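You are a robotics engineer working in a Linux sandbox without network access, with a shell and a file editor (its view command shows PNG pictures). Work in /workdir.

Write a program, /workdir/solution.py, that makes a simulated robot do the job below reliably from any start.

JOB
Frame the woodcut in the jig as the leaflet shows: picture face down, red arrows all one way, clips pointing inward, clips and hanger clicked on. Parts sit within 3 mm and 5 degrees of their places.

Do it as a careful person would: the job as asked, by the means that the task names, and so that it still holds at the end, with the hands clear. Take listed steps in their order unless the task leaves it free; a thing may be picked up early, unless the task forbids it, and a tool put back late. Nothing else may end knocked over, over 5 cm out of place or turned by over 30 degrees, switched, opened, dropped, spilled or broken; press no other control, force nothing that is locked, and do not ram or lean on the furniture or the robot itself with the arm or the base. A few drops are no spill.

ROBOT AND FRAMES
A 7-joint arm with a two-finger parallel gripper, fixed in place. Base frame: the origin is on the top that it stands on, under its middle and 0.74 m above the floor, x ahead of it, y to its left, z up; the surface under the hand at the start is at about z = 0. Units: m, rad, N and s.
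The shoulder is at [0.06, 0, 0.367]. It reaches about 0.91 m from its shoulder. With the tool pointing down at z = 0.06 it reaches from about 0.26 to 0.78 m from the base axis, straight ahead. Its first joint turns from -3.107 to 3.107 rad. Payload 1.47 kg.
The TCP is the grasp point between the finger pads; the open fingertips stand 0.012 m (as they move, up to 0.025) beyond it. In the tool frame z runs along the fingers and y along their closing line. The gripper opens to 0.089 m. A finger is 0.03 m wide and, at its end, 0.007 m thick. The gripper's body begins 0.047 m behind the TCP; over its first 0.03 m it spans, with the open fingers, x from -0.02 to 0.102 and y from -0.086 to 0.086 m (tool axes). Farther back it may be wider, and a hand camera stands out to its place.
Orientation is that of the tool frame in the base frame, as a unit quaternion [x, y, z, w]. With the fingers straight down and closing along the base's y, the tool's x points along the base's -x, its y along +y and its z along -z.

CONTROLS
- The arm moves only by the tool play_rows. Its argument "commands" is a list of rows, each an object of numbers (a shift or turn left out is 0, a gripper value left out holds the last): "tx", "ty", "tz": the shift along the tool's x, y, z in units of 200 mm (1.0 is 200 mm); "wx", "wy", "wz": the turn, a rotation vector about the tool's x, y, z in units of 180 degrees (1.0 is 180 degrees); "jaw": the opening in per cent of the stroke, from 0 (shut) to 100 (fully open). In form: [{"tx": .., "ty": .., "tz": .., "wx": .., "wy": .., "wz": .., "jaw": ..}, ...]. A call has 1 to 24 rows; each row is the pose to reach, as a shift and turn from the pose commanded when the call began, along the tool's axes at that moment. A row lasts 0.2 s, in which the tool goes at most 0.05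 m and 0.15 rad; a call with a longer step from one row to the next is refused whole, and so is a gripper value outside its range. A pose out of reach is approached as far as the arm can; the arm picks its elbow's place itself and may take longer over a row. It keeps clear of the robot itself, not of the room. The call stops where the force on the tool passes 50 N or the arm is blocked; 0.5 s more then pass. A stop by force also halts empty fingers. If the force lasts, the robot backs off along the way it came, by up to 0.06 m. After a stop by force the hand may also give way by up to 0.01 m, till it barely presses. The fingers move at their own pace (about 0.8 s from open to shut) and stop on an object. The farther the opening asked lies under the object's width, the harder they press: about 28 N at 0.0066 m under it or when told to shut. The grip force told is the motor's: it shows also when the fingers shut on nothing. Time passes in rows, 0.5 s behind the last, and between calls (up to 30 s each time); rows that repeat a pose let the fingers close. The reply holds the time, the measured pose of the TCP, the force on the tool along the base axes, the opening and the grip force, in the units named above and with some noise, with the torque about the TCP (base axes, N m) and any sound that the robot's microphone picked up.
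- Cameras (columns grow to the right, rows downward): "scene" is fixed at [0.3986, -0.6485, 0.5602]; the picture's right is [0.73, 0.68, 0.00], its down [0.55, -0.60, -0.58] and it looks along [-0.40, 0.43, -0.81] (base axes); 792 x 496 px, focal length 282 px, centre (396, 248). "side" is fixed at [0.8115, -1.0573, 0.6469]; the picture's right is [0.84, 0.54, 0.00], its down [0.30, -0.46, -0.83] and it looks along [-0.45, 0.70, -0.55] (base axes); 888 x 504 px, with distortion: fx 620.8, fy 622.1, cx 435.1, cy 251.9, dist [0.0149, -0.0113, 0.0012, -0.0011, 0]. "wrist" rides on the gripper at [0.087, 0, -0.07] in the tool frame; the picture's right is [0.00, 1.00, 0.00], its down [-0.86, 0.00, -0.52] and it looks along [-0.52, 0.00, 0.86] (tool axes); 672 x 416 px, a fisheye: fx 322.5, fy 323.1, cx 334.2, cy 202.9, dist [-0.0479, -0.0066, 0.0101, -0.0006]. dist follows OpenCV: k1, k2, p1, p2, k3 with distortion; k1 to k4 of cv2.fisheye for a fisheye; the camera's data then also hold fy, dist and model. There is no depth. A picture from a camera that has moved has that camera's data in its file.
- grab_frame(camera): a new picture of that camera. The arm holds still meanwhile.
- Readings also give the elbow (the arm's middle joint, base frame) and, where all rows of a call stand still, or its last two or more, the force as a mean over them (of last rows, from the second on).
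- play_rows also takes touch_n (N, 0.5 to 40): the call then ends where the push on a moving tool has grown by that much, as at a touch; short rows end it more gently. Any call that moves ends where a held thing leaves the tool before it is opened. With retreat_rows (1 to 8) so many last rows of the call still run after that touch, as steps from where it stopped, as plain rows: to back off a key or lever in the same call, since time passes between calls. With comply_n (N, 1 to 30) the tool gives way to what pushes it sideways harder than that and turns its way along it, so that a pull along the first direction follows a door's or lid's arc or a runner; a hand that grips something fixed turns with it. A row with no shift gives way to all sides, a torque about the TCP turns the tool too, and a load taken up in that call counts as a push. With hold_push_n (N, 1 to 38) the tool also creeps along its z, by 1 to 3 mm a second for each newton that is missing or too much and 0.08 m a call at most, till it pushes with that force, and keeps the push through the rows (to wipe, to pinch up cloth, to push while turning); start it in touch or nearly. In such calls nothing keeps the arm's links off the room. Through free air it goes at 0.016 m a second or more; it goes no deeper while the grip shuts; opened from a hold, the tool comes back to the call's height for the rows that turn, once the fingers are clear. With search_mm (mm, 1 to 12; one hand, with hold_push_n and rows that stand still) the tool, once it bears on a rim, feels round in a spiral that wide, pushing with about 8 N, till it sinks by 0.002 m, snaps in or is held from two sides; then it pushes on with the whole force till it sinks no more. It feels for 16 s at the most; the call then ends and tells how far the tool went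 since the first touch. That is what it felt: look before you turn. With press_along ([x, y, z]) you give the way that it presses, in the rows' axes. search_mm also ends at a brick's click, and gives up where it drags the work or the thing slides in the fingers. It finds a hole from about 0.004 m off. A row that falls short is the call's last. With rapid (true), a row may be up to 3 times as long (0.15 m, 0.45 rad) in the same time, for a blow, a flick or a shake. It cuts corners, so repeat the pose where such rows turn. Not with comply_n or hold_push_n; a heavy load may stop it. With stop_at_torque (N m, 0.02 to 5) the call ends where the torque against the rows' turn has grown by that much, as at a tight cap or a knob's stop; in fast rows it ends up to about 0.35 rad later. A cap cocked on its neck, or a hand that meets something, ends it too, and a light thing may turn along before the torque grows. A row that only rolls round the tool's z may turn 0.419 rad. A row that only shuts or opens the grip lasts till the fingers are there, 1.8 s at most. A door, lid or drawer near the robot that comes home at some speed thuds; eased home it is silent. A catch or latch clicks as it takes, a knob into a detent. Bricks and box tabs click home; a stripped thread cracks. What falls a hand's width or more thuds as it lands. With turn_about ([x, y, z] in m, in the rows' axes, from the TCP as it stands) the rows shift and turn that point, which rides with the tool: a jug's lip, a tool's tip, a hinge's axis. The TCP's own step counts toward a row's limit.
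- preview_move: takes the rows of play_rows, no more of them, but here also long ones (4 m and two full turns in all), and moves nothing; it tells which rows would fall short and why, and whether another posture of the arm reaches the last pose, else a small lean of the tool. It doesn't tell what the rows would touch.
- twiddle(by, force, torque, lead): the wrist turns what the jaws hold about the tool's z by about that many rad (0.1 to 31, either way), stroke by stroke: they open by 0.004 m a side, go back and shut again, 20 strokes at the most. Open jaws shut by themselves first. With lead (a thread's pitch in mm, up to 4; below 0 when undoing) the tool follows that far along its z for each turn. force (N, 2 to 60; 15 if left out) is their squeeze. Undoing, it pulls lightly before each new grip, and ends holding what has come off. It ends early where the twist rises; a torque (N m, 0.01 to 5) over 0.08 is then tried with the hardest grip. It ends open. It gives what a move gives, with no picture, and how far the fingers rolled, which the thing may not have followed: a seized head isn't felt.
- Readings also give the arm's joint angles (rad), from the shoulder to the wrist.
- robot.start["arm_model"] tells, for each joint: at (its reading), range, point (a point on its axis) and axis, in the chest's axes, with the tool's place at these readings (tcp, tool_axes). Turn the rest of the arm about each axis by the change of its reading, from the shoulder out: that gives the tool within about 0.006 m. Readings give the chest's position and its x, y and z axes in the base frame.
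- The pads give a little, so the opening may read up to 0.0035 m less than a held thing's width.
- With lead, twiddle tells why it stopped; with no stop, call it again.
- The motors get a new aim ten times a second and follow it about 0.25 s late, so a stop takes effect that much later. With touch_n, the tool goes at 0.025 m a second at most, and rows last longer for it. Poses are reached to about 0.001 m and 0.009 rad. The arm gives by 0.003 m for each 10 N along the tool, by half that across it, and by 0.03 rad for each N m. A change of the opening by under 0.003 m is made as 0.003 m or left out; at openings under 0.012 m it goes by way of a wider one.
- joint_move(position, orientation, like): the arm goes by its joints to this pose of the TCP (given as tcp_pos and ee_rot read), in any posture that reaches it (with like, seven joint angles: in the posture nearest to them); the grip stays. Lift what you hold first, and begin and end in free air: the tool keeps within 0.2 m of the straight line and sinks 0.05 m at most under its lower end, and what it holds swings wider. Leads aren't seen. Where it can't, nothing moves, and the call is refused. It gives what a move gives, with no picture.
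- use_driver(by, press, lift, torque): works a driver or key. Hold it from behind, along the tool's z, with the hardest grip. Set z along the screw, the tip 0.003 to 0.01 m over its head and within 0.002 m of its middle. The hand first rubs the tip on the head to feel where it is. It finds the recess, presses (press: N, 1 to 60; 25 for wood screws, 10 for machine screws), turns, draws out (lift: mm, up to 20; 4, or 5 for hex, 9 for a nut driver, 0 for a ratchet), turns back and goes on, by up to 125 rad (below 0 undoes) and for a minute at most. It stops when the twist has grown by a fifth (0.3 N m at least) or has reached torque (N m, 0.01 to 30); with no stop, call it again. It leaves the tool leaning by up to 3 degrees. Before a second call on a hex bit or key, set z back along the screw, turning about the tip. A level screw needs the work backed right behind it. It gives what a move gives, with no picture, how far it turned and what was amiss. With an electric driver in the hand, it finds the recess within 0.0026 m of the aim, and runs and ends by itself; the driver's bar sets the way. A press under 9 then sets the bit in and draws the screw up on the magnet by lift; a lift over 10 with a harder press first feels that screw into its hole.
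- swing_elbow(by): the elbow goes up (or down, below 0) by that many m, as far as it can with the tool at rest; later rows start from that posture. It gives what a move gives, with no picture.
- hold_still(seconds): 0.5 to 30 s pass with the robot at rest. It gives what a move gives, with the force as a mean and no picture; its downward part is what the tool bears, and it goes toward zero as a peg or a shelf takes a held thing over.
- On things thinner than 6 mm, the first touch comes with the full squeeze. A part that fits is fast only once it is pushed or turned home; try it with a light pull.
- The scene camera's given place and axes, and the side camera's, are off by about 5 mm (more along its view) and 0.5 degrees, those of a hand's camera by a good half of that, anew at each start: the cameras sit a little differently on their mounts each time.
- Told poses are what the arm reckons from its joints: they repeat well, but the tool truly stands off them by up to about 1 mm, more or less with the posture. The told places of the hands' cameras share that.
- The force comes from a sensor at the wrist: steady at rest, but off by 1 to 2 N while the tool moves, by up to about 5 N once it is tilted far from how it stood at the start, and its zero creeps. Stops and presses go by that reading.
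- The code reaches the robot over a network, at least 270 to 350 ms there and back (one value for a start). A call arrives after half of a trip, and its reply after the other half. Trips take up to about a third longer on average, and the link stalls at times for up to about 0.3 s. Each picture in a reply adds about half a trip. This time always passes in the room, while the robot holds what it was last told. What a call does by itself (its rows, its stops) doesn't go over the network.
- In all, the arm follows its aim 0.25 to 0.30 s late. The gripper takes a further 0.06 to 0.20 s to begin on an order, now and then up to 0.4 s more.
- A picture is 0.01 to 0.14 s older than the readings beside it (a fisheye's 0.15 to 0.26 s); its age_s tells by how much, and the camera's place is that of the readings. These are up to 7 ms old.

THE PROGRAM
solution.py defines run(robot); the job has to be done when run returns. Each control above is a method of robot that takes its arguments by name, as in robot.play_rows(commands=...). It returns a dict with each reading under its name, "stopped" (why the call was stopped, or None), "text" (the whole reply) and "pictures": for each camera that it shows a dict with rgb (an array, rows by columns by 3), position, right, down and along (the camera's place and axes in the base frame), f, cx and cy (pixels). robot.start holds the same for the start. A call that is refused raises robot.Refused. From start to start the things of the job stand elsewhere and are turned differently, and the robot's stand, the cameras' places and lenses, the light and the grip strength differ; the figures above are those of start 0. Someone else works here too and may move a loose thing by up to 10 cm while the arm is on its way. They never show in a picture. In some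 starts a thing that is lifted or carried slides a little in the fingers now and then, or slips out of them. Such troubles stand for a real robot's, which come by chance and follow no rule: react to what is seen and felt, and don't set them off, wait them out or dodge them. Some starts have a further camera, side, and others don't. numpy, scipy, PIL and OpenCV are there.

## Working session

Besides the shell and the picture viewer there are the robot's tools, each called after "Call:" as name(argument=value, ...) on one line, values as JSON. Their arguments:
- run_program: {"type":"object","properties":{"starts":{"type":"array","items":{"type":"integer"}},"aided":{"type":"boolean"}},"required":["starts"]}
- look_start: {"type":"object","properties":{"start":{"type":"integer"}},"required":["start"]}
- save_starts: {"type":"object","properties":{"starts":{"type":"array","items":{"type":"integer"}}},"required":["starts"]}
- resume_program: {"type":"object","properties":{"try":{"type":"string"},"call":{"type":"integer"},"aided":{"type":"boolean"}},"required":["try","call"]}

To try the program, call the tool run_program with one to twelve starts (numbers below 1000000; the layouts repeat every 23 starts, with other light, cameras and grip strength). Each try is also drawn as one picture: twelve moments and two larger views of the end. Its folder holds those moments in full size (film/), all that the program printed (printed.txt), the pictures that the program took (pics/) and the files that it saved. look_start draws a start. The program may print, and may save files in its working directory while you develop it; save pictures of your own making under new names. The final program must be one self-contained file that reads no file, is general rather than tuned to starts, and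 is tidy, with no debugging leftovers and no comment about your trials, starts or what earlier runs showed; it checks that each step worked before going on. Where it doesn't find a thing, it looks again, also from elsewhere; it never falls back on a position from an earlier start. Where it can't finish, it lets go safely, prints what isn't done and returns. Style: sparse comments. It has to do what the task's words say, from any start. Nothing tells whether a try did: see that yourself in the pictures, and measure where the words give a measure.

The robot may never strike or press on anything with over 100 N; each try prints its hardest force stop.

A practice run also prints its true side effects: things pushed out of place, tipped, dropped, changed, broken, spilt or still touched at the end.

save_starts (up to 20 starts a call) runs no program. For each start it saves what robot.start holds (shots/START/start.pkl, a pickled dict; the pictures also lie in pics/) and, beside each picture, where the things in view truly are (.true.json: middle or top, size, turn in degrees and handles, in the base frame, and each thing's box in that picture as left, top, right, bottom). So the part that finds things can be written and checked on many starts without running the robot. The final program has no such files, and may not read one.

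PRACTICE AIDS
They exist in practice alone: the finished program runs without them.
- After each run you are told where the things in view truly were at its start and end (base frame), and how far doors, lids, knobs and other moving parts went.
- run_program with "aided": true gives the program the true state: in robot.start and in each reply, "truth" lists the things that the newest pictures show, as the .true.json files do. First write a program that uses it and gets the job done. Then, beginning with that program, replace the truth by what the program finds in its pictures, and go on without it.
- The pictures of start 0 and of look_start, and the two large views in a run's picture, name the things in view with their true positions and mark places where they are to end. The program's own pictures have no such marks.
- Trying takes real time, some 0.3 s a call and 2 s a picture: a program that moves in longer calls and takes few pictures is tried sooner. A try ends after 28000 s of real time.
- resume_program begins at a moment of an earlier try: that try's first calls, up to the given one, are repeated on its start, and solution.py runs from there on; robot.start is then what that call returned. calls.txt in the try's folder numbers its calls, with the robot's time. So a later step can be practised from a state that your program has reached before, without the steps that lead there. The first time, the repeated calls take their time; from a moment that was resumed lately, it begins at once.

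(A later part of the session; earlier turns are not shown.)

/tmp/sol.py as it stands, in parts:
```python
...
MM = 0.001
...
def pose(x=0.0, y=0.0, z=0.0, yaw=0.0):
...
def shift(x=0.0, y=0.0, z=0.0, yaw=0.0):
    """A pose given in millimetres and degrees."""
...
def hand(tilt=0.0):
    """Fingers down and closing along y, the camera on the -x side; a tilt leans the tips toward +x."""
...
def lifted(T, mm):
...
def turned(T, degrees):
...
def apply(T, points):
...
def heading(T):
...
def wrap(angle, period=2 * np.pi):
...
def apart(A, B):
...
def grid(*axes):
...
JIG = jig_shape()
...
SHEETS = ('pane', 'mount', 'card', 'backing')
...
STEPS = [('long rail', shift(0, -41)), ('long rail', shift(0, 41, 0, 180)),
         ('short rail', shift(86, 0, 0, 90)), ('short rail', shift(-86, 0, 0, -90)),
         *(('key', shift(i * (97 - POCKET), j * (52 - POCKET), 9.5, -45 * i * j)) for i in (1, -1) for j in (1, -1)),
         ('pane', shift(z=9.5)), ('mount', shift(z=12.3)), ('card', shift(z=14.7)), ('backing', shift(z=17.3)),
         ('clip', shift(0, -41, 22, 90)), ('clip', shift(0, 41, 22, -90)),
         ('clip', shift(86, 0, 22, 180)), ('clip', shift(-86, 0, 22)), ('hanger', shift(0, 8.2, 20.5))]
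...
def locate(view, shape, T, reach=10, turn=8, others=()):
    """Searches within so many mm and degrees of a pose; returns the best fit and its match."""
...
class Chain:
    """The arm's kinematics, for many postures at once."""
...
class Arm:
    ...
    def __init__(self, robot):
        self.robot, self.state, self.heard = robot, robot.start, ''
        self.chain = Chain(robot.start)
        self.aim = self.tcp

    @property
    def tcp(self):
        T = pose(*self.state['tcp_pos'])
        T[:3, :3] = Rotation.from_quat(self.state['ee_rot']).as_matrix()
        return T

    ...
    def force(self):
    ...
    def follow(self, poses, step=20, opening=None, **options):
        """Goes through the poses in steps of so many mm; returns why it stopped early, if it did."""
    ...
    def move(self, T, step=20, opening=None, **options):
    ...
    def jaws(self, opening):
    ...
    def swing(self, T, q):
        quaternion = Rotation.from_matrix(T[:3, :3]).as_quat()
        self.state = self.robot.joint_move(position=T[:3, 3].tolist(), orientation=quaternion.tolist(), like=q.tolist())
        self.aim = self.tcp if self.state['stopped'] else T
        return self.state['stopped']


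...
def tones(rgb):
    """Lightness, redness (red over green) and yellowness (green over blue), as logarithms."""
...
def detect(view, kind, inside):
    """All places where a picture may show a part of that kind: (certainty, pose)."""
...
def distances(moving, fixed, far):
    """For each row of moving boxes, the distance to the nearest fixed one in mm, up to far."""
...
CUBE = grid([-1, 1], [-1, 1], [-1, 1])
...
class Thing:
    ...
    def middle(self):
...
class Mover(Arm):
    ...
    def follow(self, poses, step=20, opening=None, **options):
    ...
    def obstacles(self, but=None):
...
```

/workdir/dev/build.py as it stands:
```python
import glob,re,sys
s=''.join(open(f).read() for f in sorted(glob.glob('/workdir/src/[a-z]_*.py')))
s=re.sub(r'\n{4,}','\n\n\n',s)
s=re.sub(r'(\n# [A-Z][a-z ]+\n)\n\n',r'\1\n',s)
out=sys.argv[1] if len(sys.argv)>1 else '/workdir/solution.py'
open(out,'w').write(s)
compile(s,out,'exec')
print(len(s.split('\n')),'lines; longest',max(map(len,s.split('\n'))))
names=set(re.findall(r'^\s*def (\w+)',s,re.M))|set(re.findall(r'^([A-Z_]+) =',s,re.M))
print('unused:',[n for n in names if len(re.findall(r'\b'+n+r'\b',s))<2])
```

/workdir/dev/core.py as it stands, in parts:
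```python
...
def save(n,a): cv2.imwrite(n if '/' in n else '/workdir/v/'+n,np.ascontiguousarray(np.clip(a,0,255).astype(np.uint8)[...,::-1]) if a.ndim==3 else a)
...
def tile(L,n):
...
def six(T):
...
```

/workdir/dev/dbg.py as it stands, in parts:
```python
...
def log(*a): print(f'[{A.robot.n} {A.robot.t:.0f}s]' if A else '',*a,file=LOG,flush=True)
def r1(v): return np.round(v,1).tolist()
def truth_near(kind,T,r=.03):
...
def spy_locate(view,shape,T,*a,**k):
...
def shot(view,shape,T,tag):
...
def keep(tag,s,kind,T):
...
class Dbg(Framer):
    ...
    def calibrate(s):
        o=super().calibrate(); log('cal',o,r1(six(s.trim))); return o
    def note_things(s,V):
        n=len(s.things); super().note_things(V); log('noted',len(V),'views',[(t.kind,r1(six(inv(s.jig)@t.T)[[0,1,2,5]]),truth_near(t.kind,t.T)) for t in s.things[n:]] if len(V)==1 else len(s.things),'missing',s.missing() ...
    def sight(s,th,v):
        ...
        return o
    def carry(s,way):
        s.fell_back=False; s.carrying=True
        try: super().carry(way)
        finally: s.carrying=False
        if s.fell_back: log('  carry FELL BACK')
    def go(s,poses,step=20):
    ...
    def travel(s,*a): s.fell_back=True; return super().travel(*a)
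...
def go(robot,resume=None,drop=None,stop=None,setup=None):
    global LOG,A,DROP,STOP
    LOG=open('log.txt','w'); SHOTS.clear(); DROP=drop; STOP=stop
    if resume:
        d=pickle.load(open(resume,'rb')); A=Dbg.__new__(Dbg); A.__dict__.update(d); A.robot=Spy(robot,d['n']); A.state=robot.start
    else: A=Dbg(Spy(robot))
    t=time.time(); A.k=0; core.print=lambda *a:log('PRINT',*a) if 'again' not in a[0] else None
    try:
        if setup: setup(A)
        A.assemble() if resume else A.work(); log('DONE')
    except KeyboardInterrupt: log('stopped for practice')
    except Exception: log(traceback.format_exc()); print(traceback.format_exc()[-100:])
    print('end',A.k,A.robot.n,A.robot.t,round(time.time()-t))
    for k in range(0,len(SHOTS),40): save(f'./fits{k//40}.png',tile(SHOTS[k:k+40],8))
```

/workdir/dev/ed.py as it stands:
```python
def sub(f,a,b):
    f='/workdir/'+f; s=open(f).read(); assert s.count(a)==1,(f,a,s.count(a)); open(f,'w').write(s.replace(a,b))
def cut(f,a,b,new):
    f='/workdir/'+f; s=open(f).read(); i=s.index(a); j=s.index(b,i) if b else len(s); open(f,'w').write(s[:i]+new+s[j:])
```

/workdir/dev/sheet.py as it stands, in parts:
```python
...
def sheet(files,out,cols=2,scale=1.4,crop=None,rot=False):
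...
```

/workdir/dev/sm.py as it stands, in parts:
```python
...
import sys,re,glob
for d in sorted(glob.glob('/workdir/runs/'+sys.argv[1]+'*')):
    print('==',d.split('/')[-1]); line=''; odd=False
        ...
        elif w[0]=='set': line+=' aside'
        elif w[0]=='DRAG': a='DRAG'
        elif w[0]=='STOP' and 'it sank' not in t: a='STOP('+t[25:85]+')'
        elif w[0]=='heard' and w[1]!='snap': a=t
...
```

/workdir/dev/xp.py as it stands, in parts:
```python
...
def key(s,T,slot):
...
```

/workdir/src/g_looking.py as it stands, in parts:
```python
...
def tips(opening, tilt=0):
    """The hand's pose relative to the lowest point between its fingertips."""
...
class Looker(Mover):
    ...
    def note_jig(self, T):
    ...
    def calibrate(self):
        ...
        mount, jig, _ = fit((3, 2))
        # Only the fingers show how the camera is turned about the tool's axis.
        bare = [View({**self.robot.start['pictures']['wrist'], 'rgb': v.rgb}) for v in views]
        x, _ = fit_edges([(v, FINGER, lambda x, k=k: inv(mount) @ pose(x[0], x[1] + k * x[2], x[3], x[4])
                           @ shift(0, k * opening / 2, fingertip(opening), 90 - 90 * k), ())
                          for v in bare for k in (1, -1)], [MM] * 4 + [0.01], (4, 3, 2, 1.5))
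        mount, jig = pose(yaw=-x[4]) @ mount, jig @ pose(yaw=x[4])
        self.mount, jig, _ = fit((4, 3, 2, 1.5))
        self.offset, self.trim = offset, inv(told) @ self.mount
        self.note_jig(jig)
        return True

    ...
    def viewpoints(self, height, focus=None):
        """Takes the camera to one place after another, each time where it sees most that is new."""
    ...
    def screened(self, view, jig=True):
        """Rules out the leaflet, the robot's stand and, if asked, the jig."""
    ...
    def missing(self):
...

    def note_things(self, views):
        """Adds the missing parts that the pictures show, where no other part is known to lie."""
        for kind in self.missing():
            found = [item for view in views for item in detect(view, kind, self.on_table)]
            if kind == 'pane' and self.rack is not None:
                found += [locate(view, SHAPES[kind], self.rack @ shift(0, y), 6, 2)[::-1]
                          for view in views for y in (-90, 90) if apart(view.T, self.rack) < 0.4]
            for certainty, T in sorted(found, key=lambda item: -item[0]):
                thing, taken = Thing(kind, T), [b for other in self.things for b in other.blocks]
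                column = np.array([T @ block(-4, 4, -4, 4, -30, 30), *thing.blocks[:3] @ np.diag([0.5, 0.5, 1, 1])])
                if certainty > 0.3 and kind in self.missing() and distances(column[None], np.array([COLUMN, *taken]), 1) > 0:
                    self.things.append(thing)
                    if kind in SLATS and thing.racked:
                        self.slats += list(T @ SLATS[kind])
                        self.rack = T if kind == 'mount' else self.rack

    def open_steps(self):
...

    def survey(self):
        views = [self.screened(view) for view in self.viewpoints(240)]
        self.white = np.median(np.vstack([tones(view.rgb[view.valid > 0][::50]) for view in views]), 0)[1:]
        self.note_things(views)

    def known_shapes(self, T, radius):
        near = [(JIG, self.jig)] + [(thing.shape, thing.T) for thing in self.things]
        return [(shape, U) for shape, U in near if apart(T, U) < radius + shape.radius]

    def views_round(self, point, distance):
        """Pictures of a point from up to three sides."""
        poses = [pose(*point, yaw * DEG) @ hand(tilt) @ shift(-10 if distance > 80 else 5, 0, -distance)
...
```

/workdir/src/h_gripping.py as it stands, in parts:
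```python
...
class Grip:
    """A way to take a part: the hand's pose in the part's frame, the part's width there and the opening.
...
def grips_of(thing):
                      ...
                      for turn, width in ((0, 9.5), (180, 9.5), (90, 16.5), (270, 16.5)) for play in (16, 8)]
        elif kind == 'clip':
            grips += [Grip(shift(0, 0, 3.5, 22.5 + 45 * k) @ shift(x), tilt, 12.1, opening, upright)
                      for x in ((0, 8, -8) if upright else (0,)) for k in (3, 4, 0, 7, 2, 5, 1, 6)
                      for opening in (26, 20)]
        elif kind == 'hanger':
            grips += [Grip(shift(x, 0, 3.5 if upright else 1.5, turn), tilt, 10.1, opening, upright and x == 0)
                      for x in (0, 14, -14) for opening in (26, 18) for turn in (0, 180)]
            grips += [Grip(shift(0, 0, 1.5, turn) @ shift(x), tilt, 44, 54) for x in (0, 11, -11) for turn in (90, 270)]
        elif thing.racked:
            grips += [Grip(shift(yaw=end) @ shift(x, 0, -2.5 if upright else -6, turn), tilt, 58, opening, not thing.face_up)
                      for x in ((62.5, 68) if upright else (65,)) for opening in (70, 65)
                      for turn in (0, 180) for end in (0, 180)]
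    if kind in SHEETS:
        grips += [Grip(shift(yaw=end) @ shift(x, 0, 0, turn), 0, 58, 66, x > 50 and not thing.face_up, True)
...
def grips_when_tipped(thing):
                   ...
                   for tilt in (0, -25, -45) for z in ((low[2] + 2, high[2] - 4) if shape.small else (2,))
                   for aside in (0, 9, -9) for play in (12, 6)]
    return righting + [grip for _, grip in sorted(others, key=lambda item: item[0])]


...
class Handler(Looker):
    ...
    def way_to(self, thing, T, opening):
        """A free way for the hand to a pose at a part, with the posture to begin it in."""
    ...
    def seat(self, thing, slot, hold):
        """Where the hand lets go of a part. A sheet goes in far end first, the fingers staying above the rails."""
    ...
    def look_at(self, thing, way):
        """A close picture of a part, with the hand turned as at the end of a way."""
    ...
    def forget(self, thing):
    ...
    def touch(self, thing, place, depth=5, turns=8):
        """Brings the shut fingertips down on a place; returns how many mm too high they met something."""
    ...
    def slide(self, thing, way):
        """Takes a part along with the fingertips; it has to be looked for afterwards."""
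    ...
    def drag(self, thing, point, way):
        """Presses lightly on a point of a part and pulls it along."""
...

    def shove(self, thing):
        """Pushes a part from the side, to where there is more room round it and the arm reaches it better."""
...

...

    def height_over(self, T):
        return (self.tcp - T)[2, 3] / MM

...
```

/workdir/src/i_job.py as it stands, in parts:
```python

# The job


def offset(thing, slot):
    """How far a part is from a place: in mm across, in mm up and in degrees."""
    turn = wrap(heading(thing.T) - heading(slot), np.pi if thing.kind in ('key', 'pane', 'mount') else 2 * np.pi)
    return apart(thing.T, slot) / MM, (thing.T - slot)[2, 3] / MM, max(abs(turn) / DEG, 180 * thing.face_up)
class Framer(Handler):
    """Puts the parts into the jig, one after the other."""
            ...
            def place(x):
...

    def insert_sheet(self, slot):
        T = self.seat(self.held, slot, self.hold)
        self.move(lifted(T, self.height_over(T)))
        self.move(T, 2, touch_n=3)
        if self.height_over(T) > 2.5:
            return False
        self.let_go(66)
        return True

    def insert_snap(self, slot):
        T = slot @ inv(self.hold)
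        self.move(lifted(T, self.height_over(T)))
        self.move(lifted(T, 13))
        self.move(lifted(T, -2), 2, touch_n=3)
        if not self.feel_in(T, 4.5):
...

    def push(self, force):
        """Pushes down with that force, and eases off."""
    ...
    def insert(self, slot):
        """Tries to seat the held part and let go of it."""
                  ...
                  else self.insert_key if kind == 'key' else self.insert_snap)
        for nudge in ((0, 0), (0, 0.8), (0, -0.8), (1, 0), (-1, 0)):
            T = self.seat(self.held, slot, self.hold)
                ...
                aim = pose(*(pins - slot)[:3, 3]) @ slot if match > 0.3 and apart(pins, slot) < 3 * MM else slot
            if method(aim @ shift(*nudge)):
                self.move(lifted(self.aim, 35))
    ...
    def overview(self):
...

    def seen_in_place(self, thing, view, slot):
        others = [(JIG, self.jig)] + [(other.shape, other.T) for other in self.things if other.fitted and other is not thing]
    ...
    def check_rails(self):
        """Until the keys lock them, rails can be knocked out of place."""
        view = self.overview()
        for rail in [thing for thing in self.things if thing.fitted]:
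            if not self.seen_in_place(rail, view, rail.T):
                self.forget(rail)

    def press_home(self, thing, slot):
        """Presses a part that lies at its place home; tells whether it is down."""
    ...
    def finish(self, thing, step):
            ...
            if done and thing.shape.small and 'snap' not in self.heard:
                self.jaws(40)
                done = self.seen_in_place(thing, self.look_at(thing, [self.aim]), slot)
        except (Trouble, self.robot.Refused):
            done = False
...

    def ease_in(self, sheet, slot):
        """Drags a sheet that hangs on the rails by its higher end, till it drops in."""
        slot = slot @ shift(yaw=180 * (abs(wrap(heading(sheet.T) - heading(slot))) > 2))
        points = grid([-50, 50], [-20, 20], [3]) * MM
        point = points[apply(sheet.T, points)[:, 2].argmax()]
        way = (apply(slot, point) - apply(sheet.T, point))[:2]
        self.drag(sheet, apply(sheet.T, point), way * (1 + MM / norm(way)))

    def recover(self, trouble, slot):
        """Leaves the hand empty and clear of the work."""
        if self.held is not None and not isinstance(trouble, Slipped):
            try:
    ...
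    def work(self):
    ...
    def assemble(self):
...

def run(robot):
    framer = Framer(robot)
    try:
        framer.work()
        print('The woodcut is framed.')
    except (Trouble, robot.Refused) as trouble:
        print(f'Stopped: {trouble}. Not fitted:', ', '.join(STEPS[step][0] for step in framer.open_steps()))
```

```bash
cd /workdir/dev; cat > /tmp/p.py <<'EOF'
from ed import *
D,G,H,I='src/d_arm.py','src/g_looking.py','src/h_gripping.py','src/i_job.py'
sub(D,"""        self.chain = Chain(robot.start)
""","""        self.chain = Chain(robot.start)
        self.datum = np.zeros(3)  # added to the readings, so that the table lies at z = 0
""")
sub(D,"T = pose(*self.state['tcp_pos'])","T = pose(*self.datum + self.state['tcp_pos'])")
sub(D,"""        quaternion = Rotation.from_matrix(T[:3, :3]).as_quat()
        self.state = self.robot.joint_move(position=T[:3, 3].tolist(), orientation=quaternion.tolist(), like=q.tolist())
""","""        position, quaternion = T[:3, 3] - self.datum, Rotation.from_matrix(T[:3, :3]).as_quat()
        self.state = self.robot.joint_move(position=position.tolist(), orientation=quaternion.tolist(), like=q.tolist())
""")
sub(G,"""        self.offset, self.trim = offset, inv(told) @ self.mount
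        self.note_jig(jig)
""","""        self.datum[2] = 9 * MM - jig[2, 3]
        level = pose(*self.datum)
        self.aim, self.offset, self.trim = level @ self.aim, level @ offset, inv(told) @ self.mount
        self.note_jig(level @ jig)
""")
sub(H,"""            grips += [Grip(shift(0, 0, 1.5, turn) @ shift(x), tilt, 44, 54) for x in (0, 11, -11) for turn in (90, 270)]
""","""            grips += [Grip(shift(0, 0, 1.5, turn) @ shift(x), tilt, 44, 54)
                      for x in ((0, 11, -11) if upright else (0,)) for turn in (90, 270)]
""")
sub(H,"for aside in (0, 9, -9) for play in (12, 6)]","for aside in ((0,) if tilt and shape.small else (0, 9, -9)) for play in (12, 6)]")
cut(H,"    def shove(self","    def height_over",'''    def nudge(self, thing, line, way):
        """Pushes a part from behind, on a line that leads into it along y; tells whether there was room."""
        points = apply(inv(line) @ thing.T, thing.shape.points) / MM
        for wide, deep, turn in ((15, 8, 0), (8, 15, 90)):
            met = points[np.abs(points[:, 0]) < wide]
            back = met[:, 1].min()
            top = met[met[:, 1] < back + 3, 2].max()
            with suppress(Trouble):
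                self.touch(thing, line @ shift(0, back - deep - 2, top - 1.5, turn), top, 2)
                self.move(lifted(self.tcp, 0.8))
                self.slide(thing, way + line[:2, 1] * 4 * MM)
                return True
        return False

    def shove(self, thing):
        """Pushes a part to where there is more room round it and the arm reaches it better."""
        def merit(way):
            room = distances(np.array([pose(*way * u) @ thing.blocks for u in np.linspace(0, 1, 8)]), fixed, 40)
            reach = norm(thing.middle[:2] + way - self.chain.points[0, :2])
            return room[-1] + 3 * (room.min() - room[0]) - 300 * max(0.15, abs(reach - 0.45)) - 100 * norm(way)

        heights = apply(thing.T, thing.shape.corners)[:, 2]
        fixed = np.array([B for B in self.obstacles(thing) if apply(B, CUBE)[:, 2].max() > heights.min() + 3 * MM])
        x, y = thing.T[:2, np.abs(thing.T[2, :2]).argmin()]
        lines = [pose(*thing.middle[:2], 0, np.arctan2(y, x) + k * np.pi / 2) for k in range(4)]
        pushes = [(line, turned(line, a)[:2, 1] * r * MM) for line in lines for a in (0, 35, -35) for r in (15, 30, 50)]
        pushes.sort(key=lambda push: 3 * self.random.normal() - merit(push[1]))
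        if not any(self.nudge(thing, *push) for push in pushes):
            self.drag(thing, [*thing.middle[:2], heights.max()], pushes[0][1])

''')
cut(I,"    def insert_sheet","    def insert_snap",'''    def insert_sheet(self, slot):
        """Lowers the far end inside the frame and slides it up to the rail."""
        T = self.seat(self.held, slot, self.hold)
        outward = slot[:3, 0] * np.sign(apply(inv(slot), T[:3, 3])[0]) * MM
        short = pose(*3 * outward) @ T
        self.move(lifted(short, self.height_over(T)))
        self.move(short, 2, touch_n=3)
        if self.height_over(T) > 2.5:
            return False
        self.move(pose(*-5.5 * outward) @ lifted(self.aim, 0.3), 0.8, touch_n=4)
        self.let_go(66)
        return True

''')
sub(I,"for nudge in ((0, 0), (0, 0.8), (0, -0.8), (1, 0), (-1, 0)):","for aside in ((0, 0), (0, 0.8), (0, -0.8), (1, 1.6), (-1, -1.6), (-1, 0), (1, 0)):")
sub(I,"method(aim @ shift(*nudge))","method(aim @ shift(*aside))")
cut(I,"    def seen_in_place","    def press_home",'''    def seen_off(self, thing, view=None):
        """How far a part is seen from where it should be, in mm and degrees; by default from close by."""
        if view is None:
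            self.jaws(40)
            view = self.look_at(thing, [lifted(thing.T @ hand(), 80)] if apart(self.aim, thing.T) > 0.02 else [self.aim])
        others = [(JIG, self.jig)] + [(other.shape, other.T) for other in self.things if other.fitted and other is not thing]
        T, match = locate(view, thing.shape, thing.T, 5, 8 if thing.shape.small else 2, others)
        return np.array(offset(Thing(thing.kind, T), thing.T)[::2] if match > 0.2 else [np.inf, np.inf])

    def check_rails(self):
        """Until the keys lock them, rails can be knocked out of place."""
        view = self.overview()
        for rail in [thing for thing in self.things if thing.fitted]:
            if any(self.seen_off(rail, view) > ALLOWED):
                self.forget(rail)

    def square(self, key):
        """Pinches the top of a key that has been jostled round in its pocket."""
        found = [self.way_to(key, key.T @ shift(0, 0, 13.5, turn) @ tips(9.5), 20) for turn in (0, 180)]
        for way, q in filter(None, found):
            self.jaws(20)
            self.travel(way[0], q)
            if not self.follow(way[1:], 4, touch_n=4):
                self.jaws(0)
                self.jaws(20)
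            return self.move(way[0])

    def check_frame(self):
        """Looks the finished frame over; returns the parts that aren't seen in their places."""
        view, doubtful = self.overview(), []
        for thing in self.things:
            if thing.shape.small and any(self.seen_off(thing, view) > [2.8, 3]):
                off = self.seen_off(thing)
                if thing.kind == 'key' and 3.5 < off[1] < 15:
                    self.square(thing)
                    off = self.seen_off(thing)
                doubtful += [thing.kind] * any(off > ALLOWED)
        self.overview()
        return doubtful

''')
sub(I,"""                self.jaws(40)
                done = self.seen_in_place(thing, self.look_at(thing, [self.aim]), slot)
""","""                done = all(self.seen_off(thing) < ALLOWED)
""")
cut(I,"    def ease_in","    def recover",'''    def ease_in(self, sheet, slot):
        """Moves a sheet that hangs on the rails by its higher end, till it drops in."""
        slot = slot @ shift(yaw=180 * (abs(wrap(heading(sheet.T) - heading(slot))) > 2))
        point = max(grid([-50, 50], [-15.5, 15.5], [3]) * MM, key=lambda point: apply(sheet.T, point)[2])
        way = (apply(slot, point) - apply(sheet.T, point))[:2]
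        lines = [pose(*apply(sheet.T, point)[:2], 0, heading(sheet.T) + k * np.pi / 2) for k in range(4)]
        lines.sort(key=lambda line: -line[:2, 1] @ way)
        if not any(self.nudge(sheet, line, way) for line in lines[:2]):
            self.drag(sheet, apply(sheet.T, point), way * (1 + 3 * MM / norm(way)))

''')
cut(I,"        view = self.overview()\n        for thing in self.things:\n            if thing.kind not in SHEETS",None,'''

def run(robot):
    framer = Framer(robot)
    try:
        framer.work()
        doubtful = framer.check_frame()
        print(f'All parts are fitted, but not seen in place: {", ".join(doubtful)}.' if doubtful else 'The woodcut is framed.')
    except (Trouble, robot.Refused) as trouble:
        print(f'Stopped: {trouble}. Not fitted:', ', '.join(STEPS[step][0] for step in framer.open_steps()) or 'nothing')
''')
sub(I,"# The job\n\n\n","# The job\n\nALLOWED = np.array([2.8, 4.8])  # mm and degrees\n\n\n")
B='dev/dbg.py'
cut(B,"    def seen_in_place","    def carry",'''    def seen_off(s,th,v=None):
        spy_locate.last=[]; o=super().seen_off(th,v); T,m=spy_locate.last[0]; ok=all(o<ALLOWED); slot=th.T
        log('  inplace',th.kind,ok,round(float(m),2),r1(six(inv(slot)@T)[[0,1,5]]),truth_near(th.kind,slot))
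        if not ok: shot(s.view,th.shape,T,'NOT'); keep('not',s,th.kind,slot)
        return o
    def square(s,k): log('  PRINT square'); super().square(k)
    def insert_sheet(s,slot):
        T=s.seat(s.held,slot,s.hold); s.wall=T,slot
        try: return super().insert_sheet(slot)
        finally: s.wall=None
    def let_go(s,o):
        if getattr(s,'wall',None):
            T,slot=s.wall; k=np.sign(apply(inv(slot),T[:3,3])[0]); log('  wall',r1(k*(inv(slot)@(s.tcp-T))[0,3]/MM),r1(k*s.force@slot[:3,0]),bool(s.state['stopped']))
        super().let_go(o)
''')
sub(B,"A.assemble() if resume else A.work(); log('DONE')","A.assemble() if resume else A.work(); log('DONE',A.check_frame()); pickle.dump(dict(jig=A.jig,truth=A.robot.truth,rgb=A.view.rgb.astype(np.uint8)),open('end.pkl','wb'))")
sub(B,"A.state=robot.start\n","A.state=robot.start; A.__dict__.setdefault('datum',np.zeros(3))\n")
sub(B,"r1(six(s.trim)))","r1(six(s.trim)),'datum',r1(s.datum[2]/MM))")
EOF
PYTHONPATH=. python /tmp/p.py; python build.py /tmp/sol.py; tail -42 ../src/i_job.py
```

```text
1913 lines; longest 130
unused: ['run']
            except (Trouble, self.robot.Refused):
                with suppress(Slipped):
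                    self.move(lifted(self.aim, -self.aim[2, 3] / MM), 5, touch_n=3)
        if self.held is not None:
            thing = self.held
            self.let_go(self.opening + 8 * (self.opening > 2))
            self.forget(thing)
        rise = max(0, 100 - self.aim[2, 3] / MM)
        way = max(([lifted(self.aim @ shift(z=-back), z) for z in (0, rise / 2, rise)] for back in (0, 40, 80)),
                  key=lambda way: min(1, self.hand_room(way[1:], self.opening).min()))
        self.follow(way)

    def work(self):
        self.find_and_calibrate()
        self.survey()
        for kind in self.missing():
            with suppress(Trouble):
                self.search(kind, self.finds(kind, []))
        self.assemble()

    def assemble(self):
        attempts, began = [0] * len(STEPS), {}
        while self.open_steps():
            step = self.open_steps()[0]
            attempts[step] += 1
            if attempts[step] > 24 or self.state['t'] > began.setdefault(step, self.state['t']) + 2000:
                raise Trouble(f'the {STEPS[step][0]} could not be fitted')
            try:
                self.fit(step, attempts[step])
            except (Trouble, self.robot.Refused) as trouble:
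                print(f'{trouble}; trying again')
                self.recover(trouble, self.slot(step))


def run(robot):
    framer = Framer(robot)
    try:
        framer.work()
        doubtful = framer.check_frame()
        print(f'All parts are fitted, but not seen in place: {", ".join(doubtful)}.' if doubtful else 'The woodcut is framed.')
    except (Trouble, robot.Refused) as trouble:
        print(f'Stopped: {trouble}. Not fitted:', ', '.join(STEPS[step][0] for step in framer.open_steps()) or 'nothing')
```

```bash
cd /workdir/dev; cat > /tmp/p.py <<'EOF'
from ed import *
sub('src/i_job.py',"self.look_at(thing, [lifted(thing.T @ hand(), 80)] if apart(self.aim, thing.T) > 0.02 else [self.aim])","self.look_at(thing, [self.aim])")
sub('dev/sm.py',"        elif w[0]=='DRAG': a='DRAG'\n","        elif w[0]=='DRAG': a='DRAG'+w[1][0]\n        elif w[0]=='wall' and not -1.6<float(w[1])<.6: a=t\n")
EOF
PYTHONPATH=. python /tmp/p.py; cat > ../solution.py <<'EOF'
import sys; sys.path.insert(0,'/workdir/dev')
import dbg
from dbg import *
def run(robot):
    dbg.go(robot); s=dbg.A
    for k in s.things:
        if k.kind=='key' and k.fitted:
            a=s.seen_off(k)
            if a[1]>1.2: Framer.square(s,k); log('  PRINT sq',r1(a[1]),r1(s.seen_off(k)[1]))
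    s.overview()
EOF
cat > hang.py <<'EOF'
# the last wrist picture of each try, cropped to the frame
from core import *
import sys,glob
L=[]
for d in sorted(glob.glob('/workdir/runs/'+sys.argv[1]+'*')):
    f=sorted(glob.glob(d+'/pics/*_wrist.png'),key=lambda f:int(f.split('/')[-1].split('_')[0]))[-1]
    im=cv2.imread(f)[...,::-1]; c=cv2.resize(im[45:205,210:460],None,fx=1.6,fy=1.6,interpolation=cv2.INTER_CUBIC).copy(); cv2.putText(c,d.split('start')[-1],(2,16),0,.6,(255,255,0),2); L.append(c)
save('a.png',tile(L,min(4,len(L)) if len(L)!=6 else 3))
EOF
python hang.py 028
```

```text
(no output)
```

View /workdir/v/a.png

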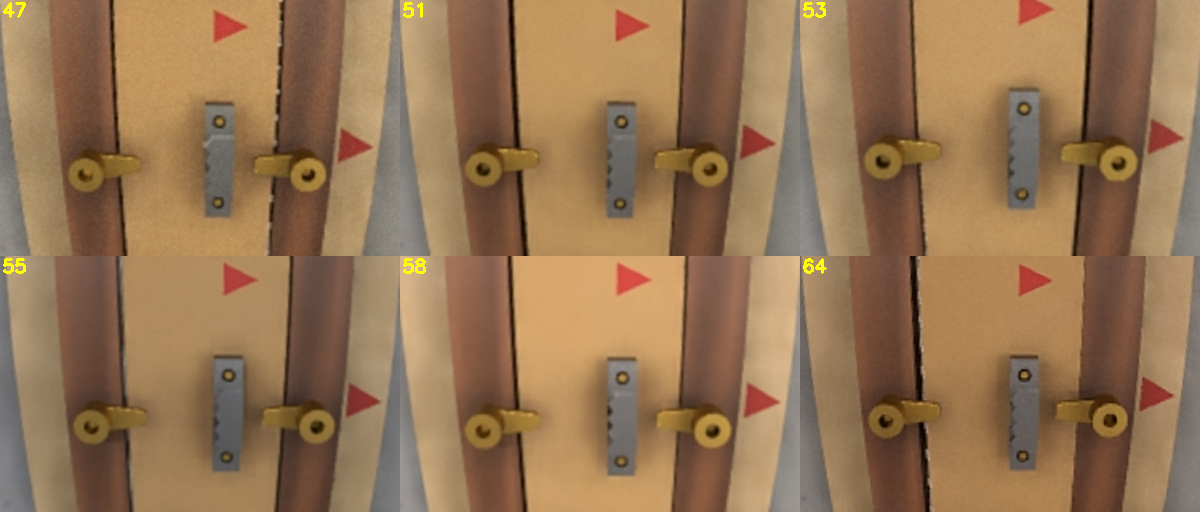

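Call:
run_program(starts=[48,52,54,56,57,59,60,61,63,65,66,67], aided=true)

```text
start 48: the program ran to its end; ended at 1269 s after 633 calls; force stops 0; side effects: none; picture: runs/029_start48/film.png
truly, at the start (base frame, m): long frame rail middle [0.504, -0.394, 0.015], turned 153.0 degrees; long frame rail middle [0.497, -0.599, 0.015], turned -96.0 degrees; short frame rail middle [0.344, -0.042, 0.015], turned -37.0 degrees; short frame rail middle [0.321, -0.157, 0.015], turned 46.0 degrees; dovetail key middle [0.298, -0.339, 0.009], turned -75.0 degrees; dovetail key middle [0.455, -0.096, 0.009], turned 105.0 degrees; dovetail key middle [0.413, -0.179, 0.009], turned -156.0 degrees; dovetail key middle [0.424, -0.221, 0.009], turned 120.0 degrees; acrylic pane middle [0.319, -0.732, 0.014], turned 93.0 degrees; window mount middle [0.229, -0.736, 0.013], turned 93.0 degrees; woodcut card middle [0.139, -0.741, 0.013], turned 93.0 degrees; backing board middle [0.134, -0.219, 0.017], turned 106.0 degrees; frame clip middle [0.345, -0.595, 0.006], turned 26.0 degrees; frame clip middle [0.359, -0.449, 0.006], turned -80.0 degrees; frame clip middle [0.158, -0.521, 0.006], turned 3.0 degrees; frame clip middle [0.228, -0.255, 0.006], turned 60.0 degrees
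truly, at the end (base frame, m): long frame rail middle [0.288, -0.48, 0.024], turned 90.0 degrees; long frame rail middle [0.212, -0.48, 0.024], turned -90.0 degrees; short frame rail middle [0.25, -0.563, 0.024], turned 0.0 degrees; short frame rail middle [0.25, -0.398, 0.024], turned -180.0 degrees; dovetail key middle [0.289, -0.397, 0.028], turned -45.0 degrees; dovetail key middle [0.289, -0.564, 0.028], turned 45.0 degrees; dovetail key middle [0.211, -0.397, 0.028], turned 44.0 degrees; dovetail key middle [0.211, -0.564, 0.028], turned 136.0 degrees; acrylic pane middle [0.25, -0.481, 0.02], turned 90.0 degrees; window mount middle [0.249, -0.48, 0.023], turned 90.0 degrees; woodcut card middle [0.25, -0.48, 0.025], turned -90.0 degrees; backing board middle [0.25, -0.48, 0.031], turned 90.0 degrees; frame clip middle [0.25, -0.402, 0.037], turned 180.0 degrees; frame clip middle [0.284, -0.48, 0.037], turned 90.0 degrees; frame clip middle [0.216, -0.48, 0.037], turned -90.0 degrees; frame clip middle [0.25, -0.559, 0.037], turned 0.0 degrees
end (16, 1) 613 1240.1 1351

start 52: the program ran to its end; ended at 1379 s after 668 calls; force stops 0; side effects: none; picture: runs/029_start52/film.png
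truly, at the start (base frame, m): long frame rail middle [0.564, -0.127, 0.015], turned -140.0 degrees; long frame rail middle [0.564, -0.567, 0.015], turned -99.0 degrees; short frame rail middle [0.446, -0.307, 0.015], turned 122.0 degrees; short frame rail middle [0.411, -0.202, 0.015], turned 163.0 degrees; dovetail key middle [0.441, -0.506, 0.009], turned 3.0 degrees; dovetail key middle [0.205, -0.451, 0.009], turned 69.0 degrees; dovetail key middle [0.451, -0.057, 0.009], turned -167.0 degrees; dovetail key middle [0.207, -0.204, 0.009], turned -180.0 degrees; acrylic pane middle [0.353, -0.696, 0.014], turned 75.0 degrees; window mount middle [0.266, -0.672, 0.013], turned 75.0 degrees; woodcut card middle [0.18, -0.648, 0.013], turned 75.0 degrees; backing board middle [0.275, -0.138, 0.017], turned 85.0 degrees; frame clip middle [0.409, -0.086, 0.006], turned 106.0 degrees; frame clip middle [0.349, -0.064, 0.006], turned 35.0 degrees; frame clip middle [0.342, 0.018, 0.006], turned -42.0 degrees; frame clip middle [0.146, -0.281, 0.006], turned -59.0 degrees
truly, at the end (base frame, m): long frame rail middle [0.338, -0.38, 0.024], turned 90.0 degrees; long frame rail middle [0.262, -0.38, 0.024], turned -90.0 degrees; short frame rail middle [0.3, -0.297, 0.024], turned -180.0 degrees; short frame rail middle [0.3, -0.463, 0.024], turned 0.0 degrees; dovetail key middle [0.339, -0.296, 0.028], turned -45.0 degrees; dovetail key middle [0.262, -0.297, 0.028], turned -135.0 degrees; dovetail key middle [0.339, -0.464, 0.028], turned -135.0 degrees; dovetail key middle [0.262, -0.464, 0.028], turned -45.0 degrees; acrylic pane middle [0.301, -0.38, 0.02], turned -90.0 degrees; window mount middle [0.3, -0.381, 0.023], turned -90.0 degrees; woodcut card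 middle [0.3, -0.381, 0.025], turned -90.0 degrees; backing board middle [0.3, -0.381, 0.031], turned 90.0 degrees; frame clip middle [0.334, -0.38, 0.037], turned 89.0 degrees; frame clip middle [0.266, -0.38, 0.037], turned -90.0 degrees; frame clip middle [0.3, -0.301, 0.037], turned 180.0 degrees; frame clip middle [0.3, -0.459, 0.037], turned 0.0 degrees
end (16, 2) 618 1291.6 1369

start 54: the simulator could not run this start; take another

start 56: the simulator could not run this start; take another

start 57: the program ran to its end; ended at 1338 s after 656 calls; force stops 0; side effects: none; picture: runs/029_start57/film.png
truly, at the start (base frame, m): long frame rail middle [0.45, -0.45, 0.015], turned -145.0 degrees; long frame rail middle [0.497, -0.671, 0.015], turned -74.0 degrees; short frame rail middle [0.399, -0.293, 0.015], turned -169.0 degrees; short frame rail middle [0.318, -0.014, 0.015], turned 31.0 degrees; dovetail key middle [0.396, -0.173, 0.009], turned -176.0 degrees; dovetail key middle [0.122, -0.39, 0.009], turned -9.0 degrees; dovetail key middle [0.313, -0.14, 0.009], turned -58.0 degrees; dovetail key middle [0.276, -0.088, 0.009], turned 158.0 degrees; acrylic pane middle [0.338, -0.703, 0.014], turned 104.0 degrees; window mount middle [0.251, -0.725, 0.013], turned 104.0 degrees; woodcut card middle [0.164, -0.748, 0.013], turned 104.0 degrees; backing board middle [0.185, -0.138, 0.017], turned 78.0 degrees; frame clip middle [0.099, -0.317, 0.006], turned 132.0 degrees; frame clip middle [0.294, -0.188, 0.006], turned 90.0 degrees; frame clip middle [0.461, -0.074, 0.006], turned -137.0 degrees; frame clip middle [0.499, -0.179, 0.006], turned -5.0 degrees
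truly, at the end (base frame, m): long frame rail middle [0.288, -0.43, 0.024], turned 90.0 degrees; long frame rail middle [0.212, -0.43, 0.024], turned -90.0 degrees; short frame rail middle [0.25, -0.347, 0.024], turned -180.0 degrees; short frame rail middle [0.249, -0.513, 0.024], turned 0.0 degrees; dovetail key middle [0.211, -0.514, 0.028], turned -45.0 degrees; dovetail key middle [0.289, -0.346, 0.028], turned 135.0 degrees; dovetail key middle [0.288, -0.513, 0.028], turned -135.0 degrees; dovetail key middle [0.211, -0.347, 0.028], turned 45.0 degrees; acrylic pane middle [0.25, -0.431, 0.02], turned 90.0 degrees; window mount middle [0.249, -0.431, 0.023], turned 90.0 degrees; woodcut card middle [0.249, -0.431, 0.025], turned -90.0 degrees; backing board middle [0.249, -0.431, 0.031], turned 90.0 degrees; frame clip middle [0.216, -0.43, 0.037], turned -90.0 degrees; frame clip middle [0.25, -0.509, 0.037], turned -1.0 degrees; frame clip middle [0.25, -0.351, 0.037], turned -179.0 degrees; frame clip middle [0.284, -0.43, 0.037], turned 90.0 degrees
end (16, 1) 616 1271.5 1376

start 59: the simulator could not run this start; take another

start 60: the simulator could not run this start; take another

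start 61: the simulator could not run this start; take another

start 63: the simulator could not run this start; take another

start 65: the simulator could not run this start; take another

start 66: the simulator could not run this start; take another

start 67: the simulator could not run this start; take another
```

```bash
cd /workdir; python dev/sm.py 029 600
```

```text
== 029_start48
149 S3 short rail: inplaceshortrailFalse0.08[2.1,2.6,1.0]true[-0.2,-0.0,0.5,0.1]tilt0/0 |174 e0.23@-86,0,1t0
307 S8 pane: h4.8 hold![2.4,0.3,1.2,-0.7]tilt5/7 h5.7 hold![2.5,0.4,1.5,-0.6]tilt4/7 wall -2.4 0.5 False
347 S9 mount: wall -2.1 0.9 False
375 S10 card: |398 wall -2.2 0.2 False
484 S13 clip: aside |501 h6.6
573 S16 hanger: inplacekeyFalse0.52[0.2,-0.0,5.1]true[0.1,0.8,1.0,1.1]tilt0/0 inplacekeyFalse0.52[0.1,0.6,-6.2]true[-0.1,-0.5,1.0,0.1]tilt0/0 DONE []@613,1240s
== 029_start52
306 S8 pane: wall -1.6 3.1 False
426 S11 backing: wall -2.2 3.2 False
501 S14 clip: h6.2
551 S16 hanger: T(hanger is not seen as it was) |558 e0.45 e*0.33@-102,142,-9t0 DONE []@618,1292s PRINT sq 2.5 0.4@632,1317s PRINT sq 3.6 0.2@646,1340s PRINT sq 3.1 0.5@660,1366s
== 029_start54
== 029_start56
== 029_start57
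207 S5 key: h11.6
270 S7 key: sight!none T(key is not seen as it was) |277 e0.38 e*0.25@346,-75,-9t0
384 S10 card: |406 wall -2.1 0.6 False
472 S12 clip: h6.9
521 S14 clip: hold![2.1,0.9,0.5,1.0]tilt1/0
570 S16 hanger: inplaceclipTrue0.67[1.5,0.4,2.2]true[3.2,0.9,0.5,1.0]tilt0/0 PRINT square@602,1247s DONE []@616,1272s PRINT sq 4.2 0.4@634,1300s PRINT sq 1.8 1.0@652,1331s
== 029_start59
== 029_start60
== 029_start61
== 029_start63
== 029_start65
== 029_start66
== 029_start67
```

```bash
cd /workdir; for s in 54 56 59 60 61 63 65 66 67; do echo "$s: $(ls runs/029_start$s | wc -l) files; $(tail -1 runs/029_start$s/log.txt 2>/dev/null | cut -c1-110)"; done; ls runs/029_start54; free -m; cat /sys/fs/cgroup/memory.events /sys/fs/cgroup/memory.max /sys/fs/cgroup/memory.peak 2>/dev/null; df -h /workdir | tail -1; du -sh runs
```

```text
54: 4 files; [18 28s] cal True [0.6, 3.1, 4.0, -0.3, 0.3, 0.0] datum 0.8
56: 4 files; [17 26s] cal True [0.4, -1.2, -1.4, -0.2, -0.1, -0.1] datum 0.5
59: 4 files; [17 28s] cal True [-0.6, -1.1, -0.7, 0.1, -0.0, 0.1] datum 0.1
60: 4 files; [18 29s] cal True [0.1, -1.3, 1.4, -0.1, 0.2, 0.0] datum 0.3
61: 4 files; [18 27s] cal True [0.9, -0.6, 2.7, -0.2, -0.2, 0.1] datum 0.1
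63: 4 files; [17 27s] cal True [0.1, -0.5, -3.5, -0.1, 0.2, -0.1] datum 0.1
65: 4 files; [18 29s] cal True [-0.1, 1.2, 2.7, -0.1, 0.3, 0.1] datum 0.3
66: 4 files; [17 27s] cal True [-0.2, -1.3, -3.8, -0.2, 0.2, 0.2] datum 0.3
67: 4 files; [17 26s] cal True [-2.6, -3.3, 4.6, 0.0, -0.1, 0.1] datum 0.3
log.txt
pics
printed.txt
solution.py
               total        used        free      shared  buff/cache   available
Mem:            3984         349        3455          13         409        3635
Swap:              0           0           0
/dev/vda        252G  6.8G   75G   9% /
5.2G	runs
```

```bash
cd /workdir; python - <<'EOF'
import glob
for d in sorted(glob.glob('runs/02[89]*/calls.txt')):
    L=[l.split() for l in open(d)]; t=[float(l[1]) for l in L]
    g=sorted(((round(b-a,1),int(l[0]),l[3]) for a,b,l in zip(t,t[1:],L[1:])),reverse=True)[:4]; print(d[5:16],g)
EOF
ls -la --time-style=full-iso runs/029_start54/pics | tail -2; for s in 54 56 59 60 61 63 65 66 67 48 52 57; do f=$(ls -t runs/029_start$s/pics/0[0-7]*.png | head -1); echo -n "$s $(basename $f) $(stat -c %y $f | cut -c12-19) | "; done; echo; for s in 48 52 57; do ls -l --time-style=+%T runs/029_start$s/ck*.pkl | sort -k6 | head -1 | awk '{print $6,$7}'; done; cat runs/029_start54/printed.txt | head
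```

```text
028_start47 [(31.9, 68, 'play_rows'), (11.5, 857, 'joint_move'), (10.6, 401, 'joint_move'), (8.7, 607, 'play_rows')]
028_start51 [(31.9, 61, 'play_rows'), (17.7, 498, 'play_rows'), (8.0, 167, 'play_rows'), (7.3, 527, 'joint_move')]
028_start53 [(31.8, 67, 'play_rows'), (9.8, 446, 'play_rows'), (9.3, 392, 'play_rows'), (9.1, 409, 'play_rows')]
028_start55 [(31.8, 80, 'play_rows'), (18.1, 328, 'play_rows'), (17.7, 729, 'play_rows'), (11.8, 638, 'play_rows')]
028_start58 [(31.9, 70, 'play_rows'), (17.7, 543, 'play_rows'), (17.7, 495, 'play_rows'), (11.8, 567, 'play_rows')]
028_start64 [(31.8, 73, 'play_rows'), (14.1, 661, 'play_rows'), (10.6, 616, 'joint_move'), (10.6, 279, 'joint_move')]
029_start48 [(10.1, 186, 'play_rows'), (6.8, 503, 'joint_move'), (6.3, 561, 'play_rows'), (6.3, 394, 'play_rows')]
029_start52 [(17.9, 521, 'play_rows'), (9.0, 582, 'play_rows'), (8.4, 569, 'joint_move'), (7.4, 457, 'joint_move')]
029_start57 [(18.0, 491, 'play_rows'), (10.8, 288, 'joint_move'), (7.8, 230, 'joint_move'), (7.6, 279, 'joint_move')]
-rw-r--r-- 1 agent agent    274 1970-01-01 00:00:00.000000000 +0000 086_wrist.json
-rw-r--r-- 1 agent agent 386519 1970-01-01 00:00:00.000000000 +0000 086_wrist.png
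54 000_scene.png 00:00:00 | 56 000_scene.png 00:00:00 | 59 000_scene.png 00:00:00 | 60 000_scene.png 00:00:00 | 61 000_scene.png 00:00:00 | 63 000_scene.png 00:00:00 | 65 000_scene.png 00:00:00 | 66 000_scene.png 00:00:00 | 67 000_scene.png 00:00:00 | 48 000_scene.png 00:00:00 | 52 000_scene.png 00:00:00 | 57 000_scene.png 00:00:00 | 
23:41:36 runs/029_start48/ck69.pkl
23:41:38 runs/029_start52/ck78.pkl
23:41:43 runs/029_start57/ck71.pkl
```

```bash
cd /workdir/dev; cat > /tmp/p.py <<'EOF'
from ed import *
G='src/g_looking.py'
sub(G,"""    def note_things(self, views):
        \"\"\"Adds the missing parts that the pictures show, where no other part is known to lie.\"\"\"
        for kind in self.missing():
            found = [item for view in views for item in detect(view, kind, self.on_table)]
""","""    def note_things(self, views, detected):
        \"\"\"Adds the parts detected in the pictures, the surest first, each where no other part lies.\"\"\"
        for kind, found in detected.items():
""")
cut(G,"    def survey(self):","    def known_shapes","""    def survey(self):
        views, detected = [], {kind: [] for kind in self.missing()}
        for view in self.viewpoints(240):
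            views.append(self.screened(view))
            for kind, found in detected.items():
                found += detect(view, kind, self.on_table)
            view.__dict__.pop('edges', None)
        self.white = np.median(np.vstack([tones(view.rgb[view.valid > 0][::50]) for view in views]), 0)[1:]
        self.note_things(views, detected)

""")
sub('dev/dbg.py',"def note_things(s,V):\n        n=len(s.things); super().note_things(V)","def note_things(s,V,D):\n        n=len(s.things); super().note_things(V,D)")
sub('dev/dbg.py',"print('end',A.k,A.robot.n,A.robot.t,round(time.time()-t))","import resource; print('end',A.k,A.robot.n,A.robot.t,round(time.time()-t),'cpu',round(time.process_time()),'MB',resource.getrusage(0).ru_maxrss//1000)")
EOF
PYTHONPATH=. python /tmp/p.py; /usr/bin/time -f %MkB python e1.py '028_start47/exam[1-4]*' '028_start47/exam8*' 2>&1 | tail -3; cd ..; grep -h wall runs/029*/log.txt | awk '{printf "%s/%s/%s ",$4,$5,$6}'; echo; sed -n '/^\[307/,/^\[347/p' runs/029_start48/log.txt | cut -c1-130; tail -n 22 runs/029_start57/log.txt | grep -E "key|PRINT" | cut -c1-120;  grep -E "key|PRINT" runs/029_start48/log.txt | tail -n 14| cut -c1-120
```

```text
bash: line 185: /usr/bin/time: No such file or directory
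-2.4/0.5/False -2.1/0.9/False -2.2/0.2/False -0.8/2.9/False -1.6/3.1/False -1.3/2.9/False -0.6/0.4/True -2.2/3.2/False -1.4/1.2/False -1.3/1.8/False -2.1/0.6/False -0.7/3.3/False 
[307 611s]   inplace key True 0.48 [-1.1, 0.0, 0.0] true[-0.8, 0.2, 1.0, 0.1] tilt0/0
[307 611s] STEP 8 pane 1
[311 618s]   sight pane [0.68, 0.43] moved [-0.7, 0.7, 0.0, -0.5]  true[0.3, -0.8, 0.5, 0.6] tilt0/0
[317 631s]   took pane tilt 15 w 58 58.4 fits True short 0.6 part tilt 0
[320 637s]   hold pane [0.3, 0.4, 0.0] o 58.4 true[-0.5, 1.0, -0.0, -0.8] tilt8/8
[322 642s]    height insert_sheet 4.8
[325 645s]   hold pane [1.9, -0.6, 0.6] o 58.0 true[2.4, 0.3, 1.2, -0.7] tilt5/7
[327 651s]    height insert_sheet 5.7
[330 654s]   hold pane [0.0, -0.2, 1.0] o 58.0 true[2.5, 0.4, 1.5, -0.6] tilt4/7
[332 659s]    height insert_sheet 0.0
[333 662s]   wall -2.4 0.5 False
[339 674s]    height touch -0.5
[346 688s]    height touch -0.1
[347 689s] STEP 9 mount 1
[598 1241s]   inplace key True 0.58 [-0.2, -0.0, -3.3] true[-1.1, -1.7, 1.0, -4.0] tilt0/0
[602 1247s]   inplace key True 0.49 [0.5, -0.4, -3.7] true[-1.1, -1.7, 1.0, -4.0] tilt0/0
[602 1247s]   PRINT square
[612 1265s]   inplace key True 0.48 [0.5, -0.5, 0.2] true[-1.1, -1.7, 1.0, 0.0] tilt0/0
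[612 1265s]   inplace key True 0.57 [-0.4, -0.3, 1.4] true[-1.7, 1.2, 1.0, 3.0] tilt0/0
[612 1265s]   inplace key True 0.75 [0.6, 0.1, 0.1] true[-1.7, 1.0, 1.0, 0.0] tilt0/0
[612 1265s]   inplace key True 0.63 [0.3, -0.2, -1.0] true[-0.4, -2.3, 1.0, -2.0] tilt0/0
[620 1277s]   inplace key True 0.52 [0.3, 0.4, 0.6] true[-1.1, -1.7, 1.0, 0.0] tilt0/0
[624 1282s]   inplace key True 0.53 [-0.8, 0.0, 4.2] true[-1.7, 1.2, 1.0, 3.0] tilt0/0
[634 1300s]   inplace key True 0.48 [0.5, 0.3, -0.4] true[-2.4, 0.5, 1.0, 0.0] tilt0/0
[634 1300s]   PRINT sq 4.2 0.4
[638 1307s]   inplace key True 0.48 [0.2, -0.2, 0.3] true[-1.7, 1.0, 1.0, 0.0] tilt0/0
[642 1312s]   inplace key True 0.5 [-0.6, -0.3, -1.8] true[-0.4, -2.3, 1.0, -2.0] tilt0/0
[652 1331s]   inplace key True 0.52 [-0.2, -0.2, 1.0] true[-0.4, -0.9, 1.0, 0.0] tilt0/0
[652 1331s]   PRINT sq 1.8 1.0
[281 558s]   sight key [0.67] moved [0.4, 0.2, 0.0, 0.8]  true[0.2, -0.0, 0.5, -0.5] tilt0/0
[287 569s]   took key tilt 0 w 9.5 9.7 fits True short -0.1 part tilt 0
[291 581s]   hold key [-0.7, 1.5, 0.3] o 9.7 true[-0.5, 0.5, 1.3, -0.2] tilt0/0
[307 611s]   inplace key True 0.48 [-1.1, 0.0, 0.0] true[-0.8, 0.2, 1.0, 0.1] tilt0/0
[601 1222s]   inplace key True 0.53 [-0.2, 0.2, 0.0] true[-1.0, 0.2, 1.0, -0.9] tilt0/0
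[601 1222s]   inplace key True 0.69 [-0.3, -0.2, 1.0] true[-0.4, 0.3, 1.0, 0.1] tilt0/0
[601 1222s]   inplace key False 0.52 [0.2, -0.0, 5.1] true[0.1, 0.8, 1.0, 1.1] tilt0/0
[605 1228s]   inplace key True 0.52 [-0.3, 0.2, 1.9] true[0.1, 0.8, 1.0, 1.1] tilt0/0
[605 1228s]   inplace key False 0.52 [0.1, 0.6, -6.2] true[-0.1, -0.5, 1.0, 0.1] tilt0/0
[609 1234s]   inplace key True 0.49 [-0.2, -0.1, 0.4] true[-0.1, -0.5, 1.0, 0.1] tilt0/0
[617 1246s]   inplace key True 0.44 [-0.7, -0.1, -1.0] true[-1.0, 0.2, 1.0, -0.9] tilt0/0
[621 1251s]   inplace key True 0.56 [-0.6, 0.3, 0.1] true[-0.4, 0.3, 1.0, 0.1] tilt0/0
[625 1257s]   inplace key True 0.48 [0.1, -0.2, 0.9] true[0.1, 0.8, 1.0, 1.1] tilt0/0
[629 1262s]   inplace key True 0.53 [-0.2, -0.3, 0.6] true[-0.1, -0.5, 1.0, 0.1] tilt0/0
```

```bash
cd /workdir/dev; cat > /tmp/p.py <<'EOF'
from ed import *
I='src/i_job.py'
cut(I,"        view, doubtful = self.overview(), []","        self.overview()\n        return doubtful","""        doubtful = []
        for thing in sorted((thing for thing in self.things if thing.shape.small), key=lambda thing: thing.step):
            off = self.seen_off(thing)
            if thing.kind == 'key' and 3.3 < off[1] < 15:
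                self.square(thing)
                off = self.seen_off(thing)
            doubtful += [thing.kind] * any(off > ALLOWED)
""")
sub(I,"pose(*-5.5 * outward)","pose(*-6.5 * outward)")
sub('dev/sm.py',"not -1.6<float(w[1])<.6","not -3<float(w[1])<.6")
EOF
PYTHONPATH=. python /tmp/p.py; cat > ../solution.py <<'EOF'
import sys; sys.path.insert(0,'/workdir/dev')
import dbg
def run(robot): dbg.go(robot)
EOF
rm -rf ../runs/029_start{54,56,59,60,61,63,65,66,67}/pics
```

```text
(no output)
```

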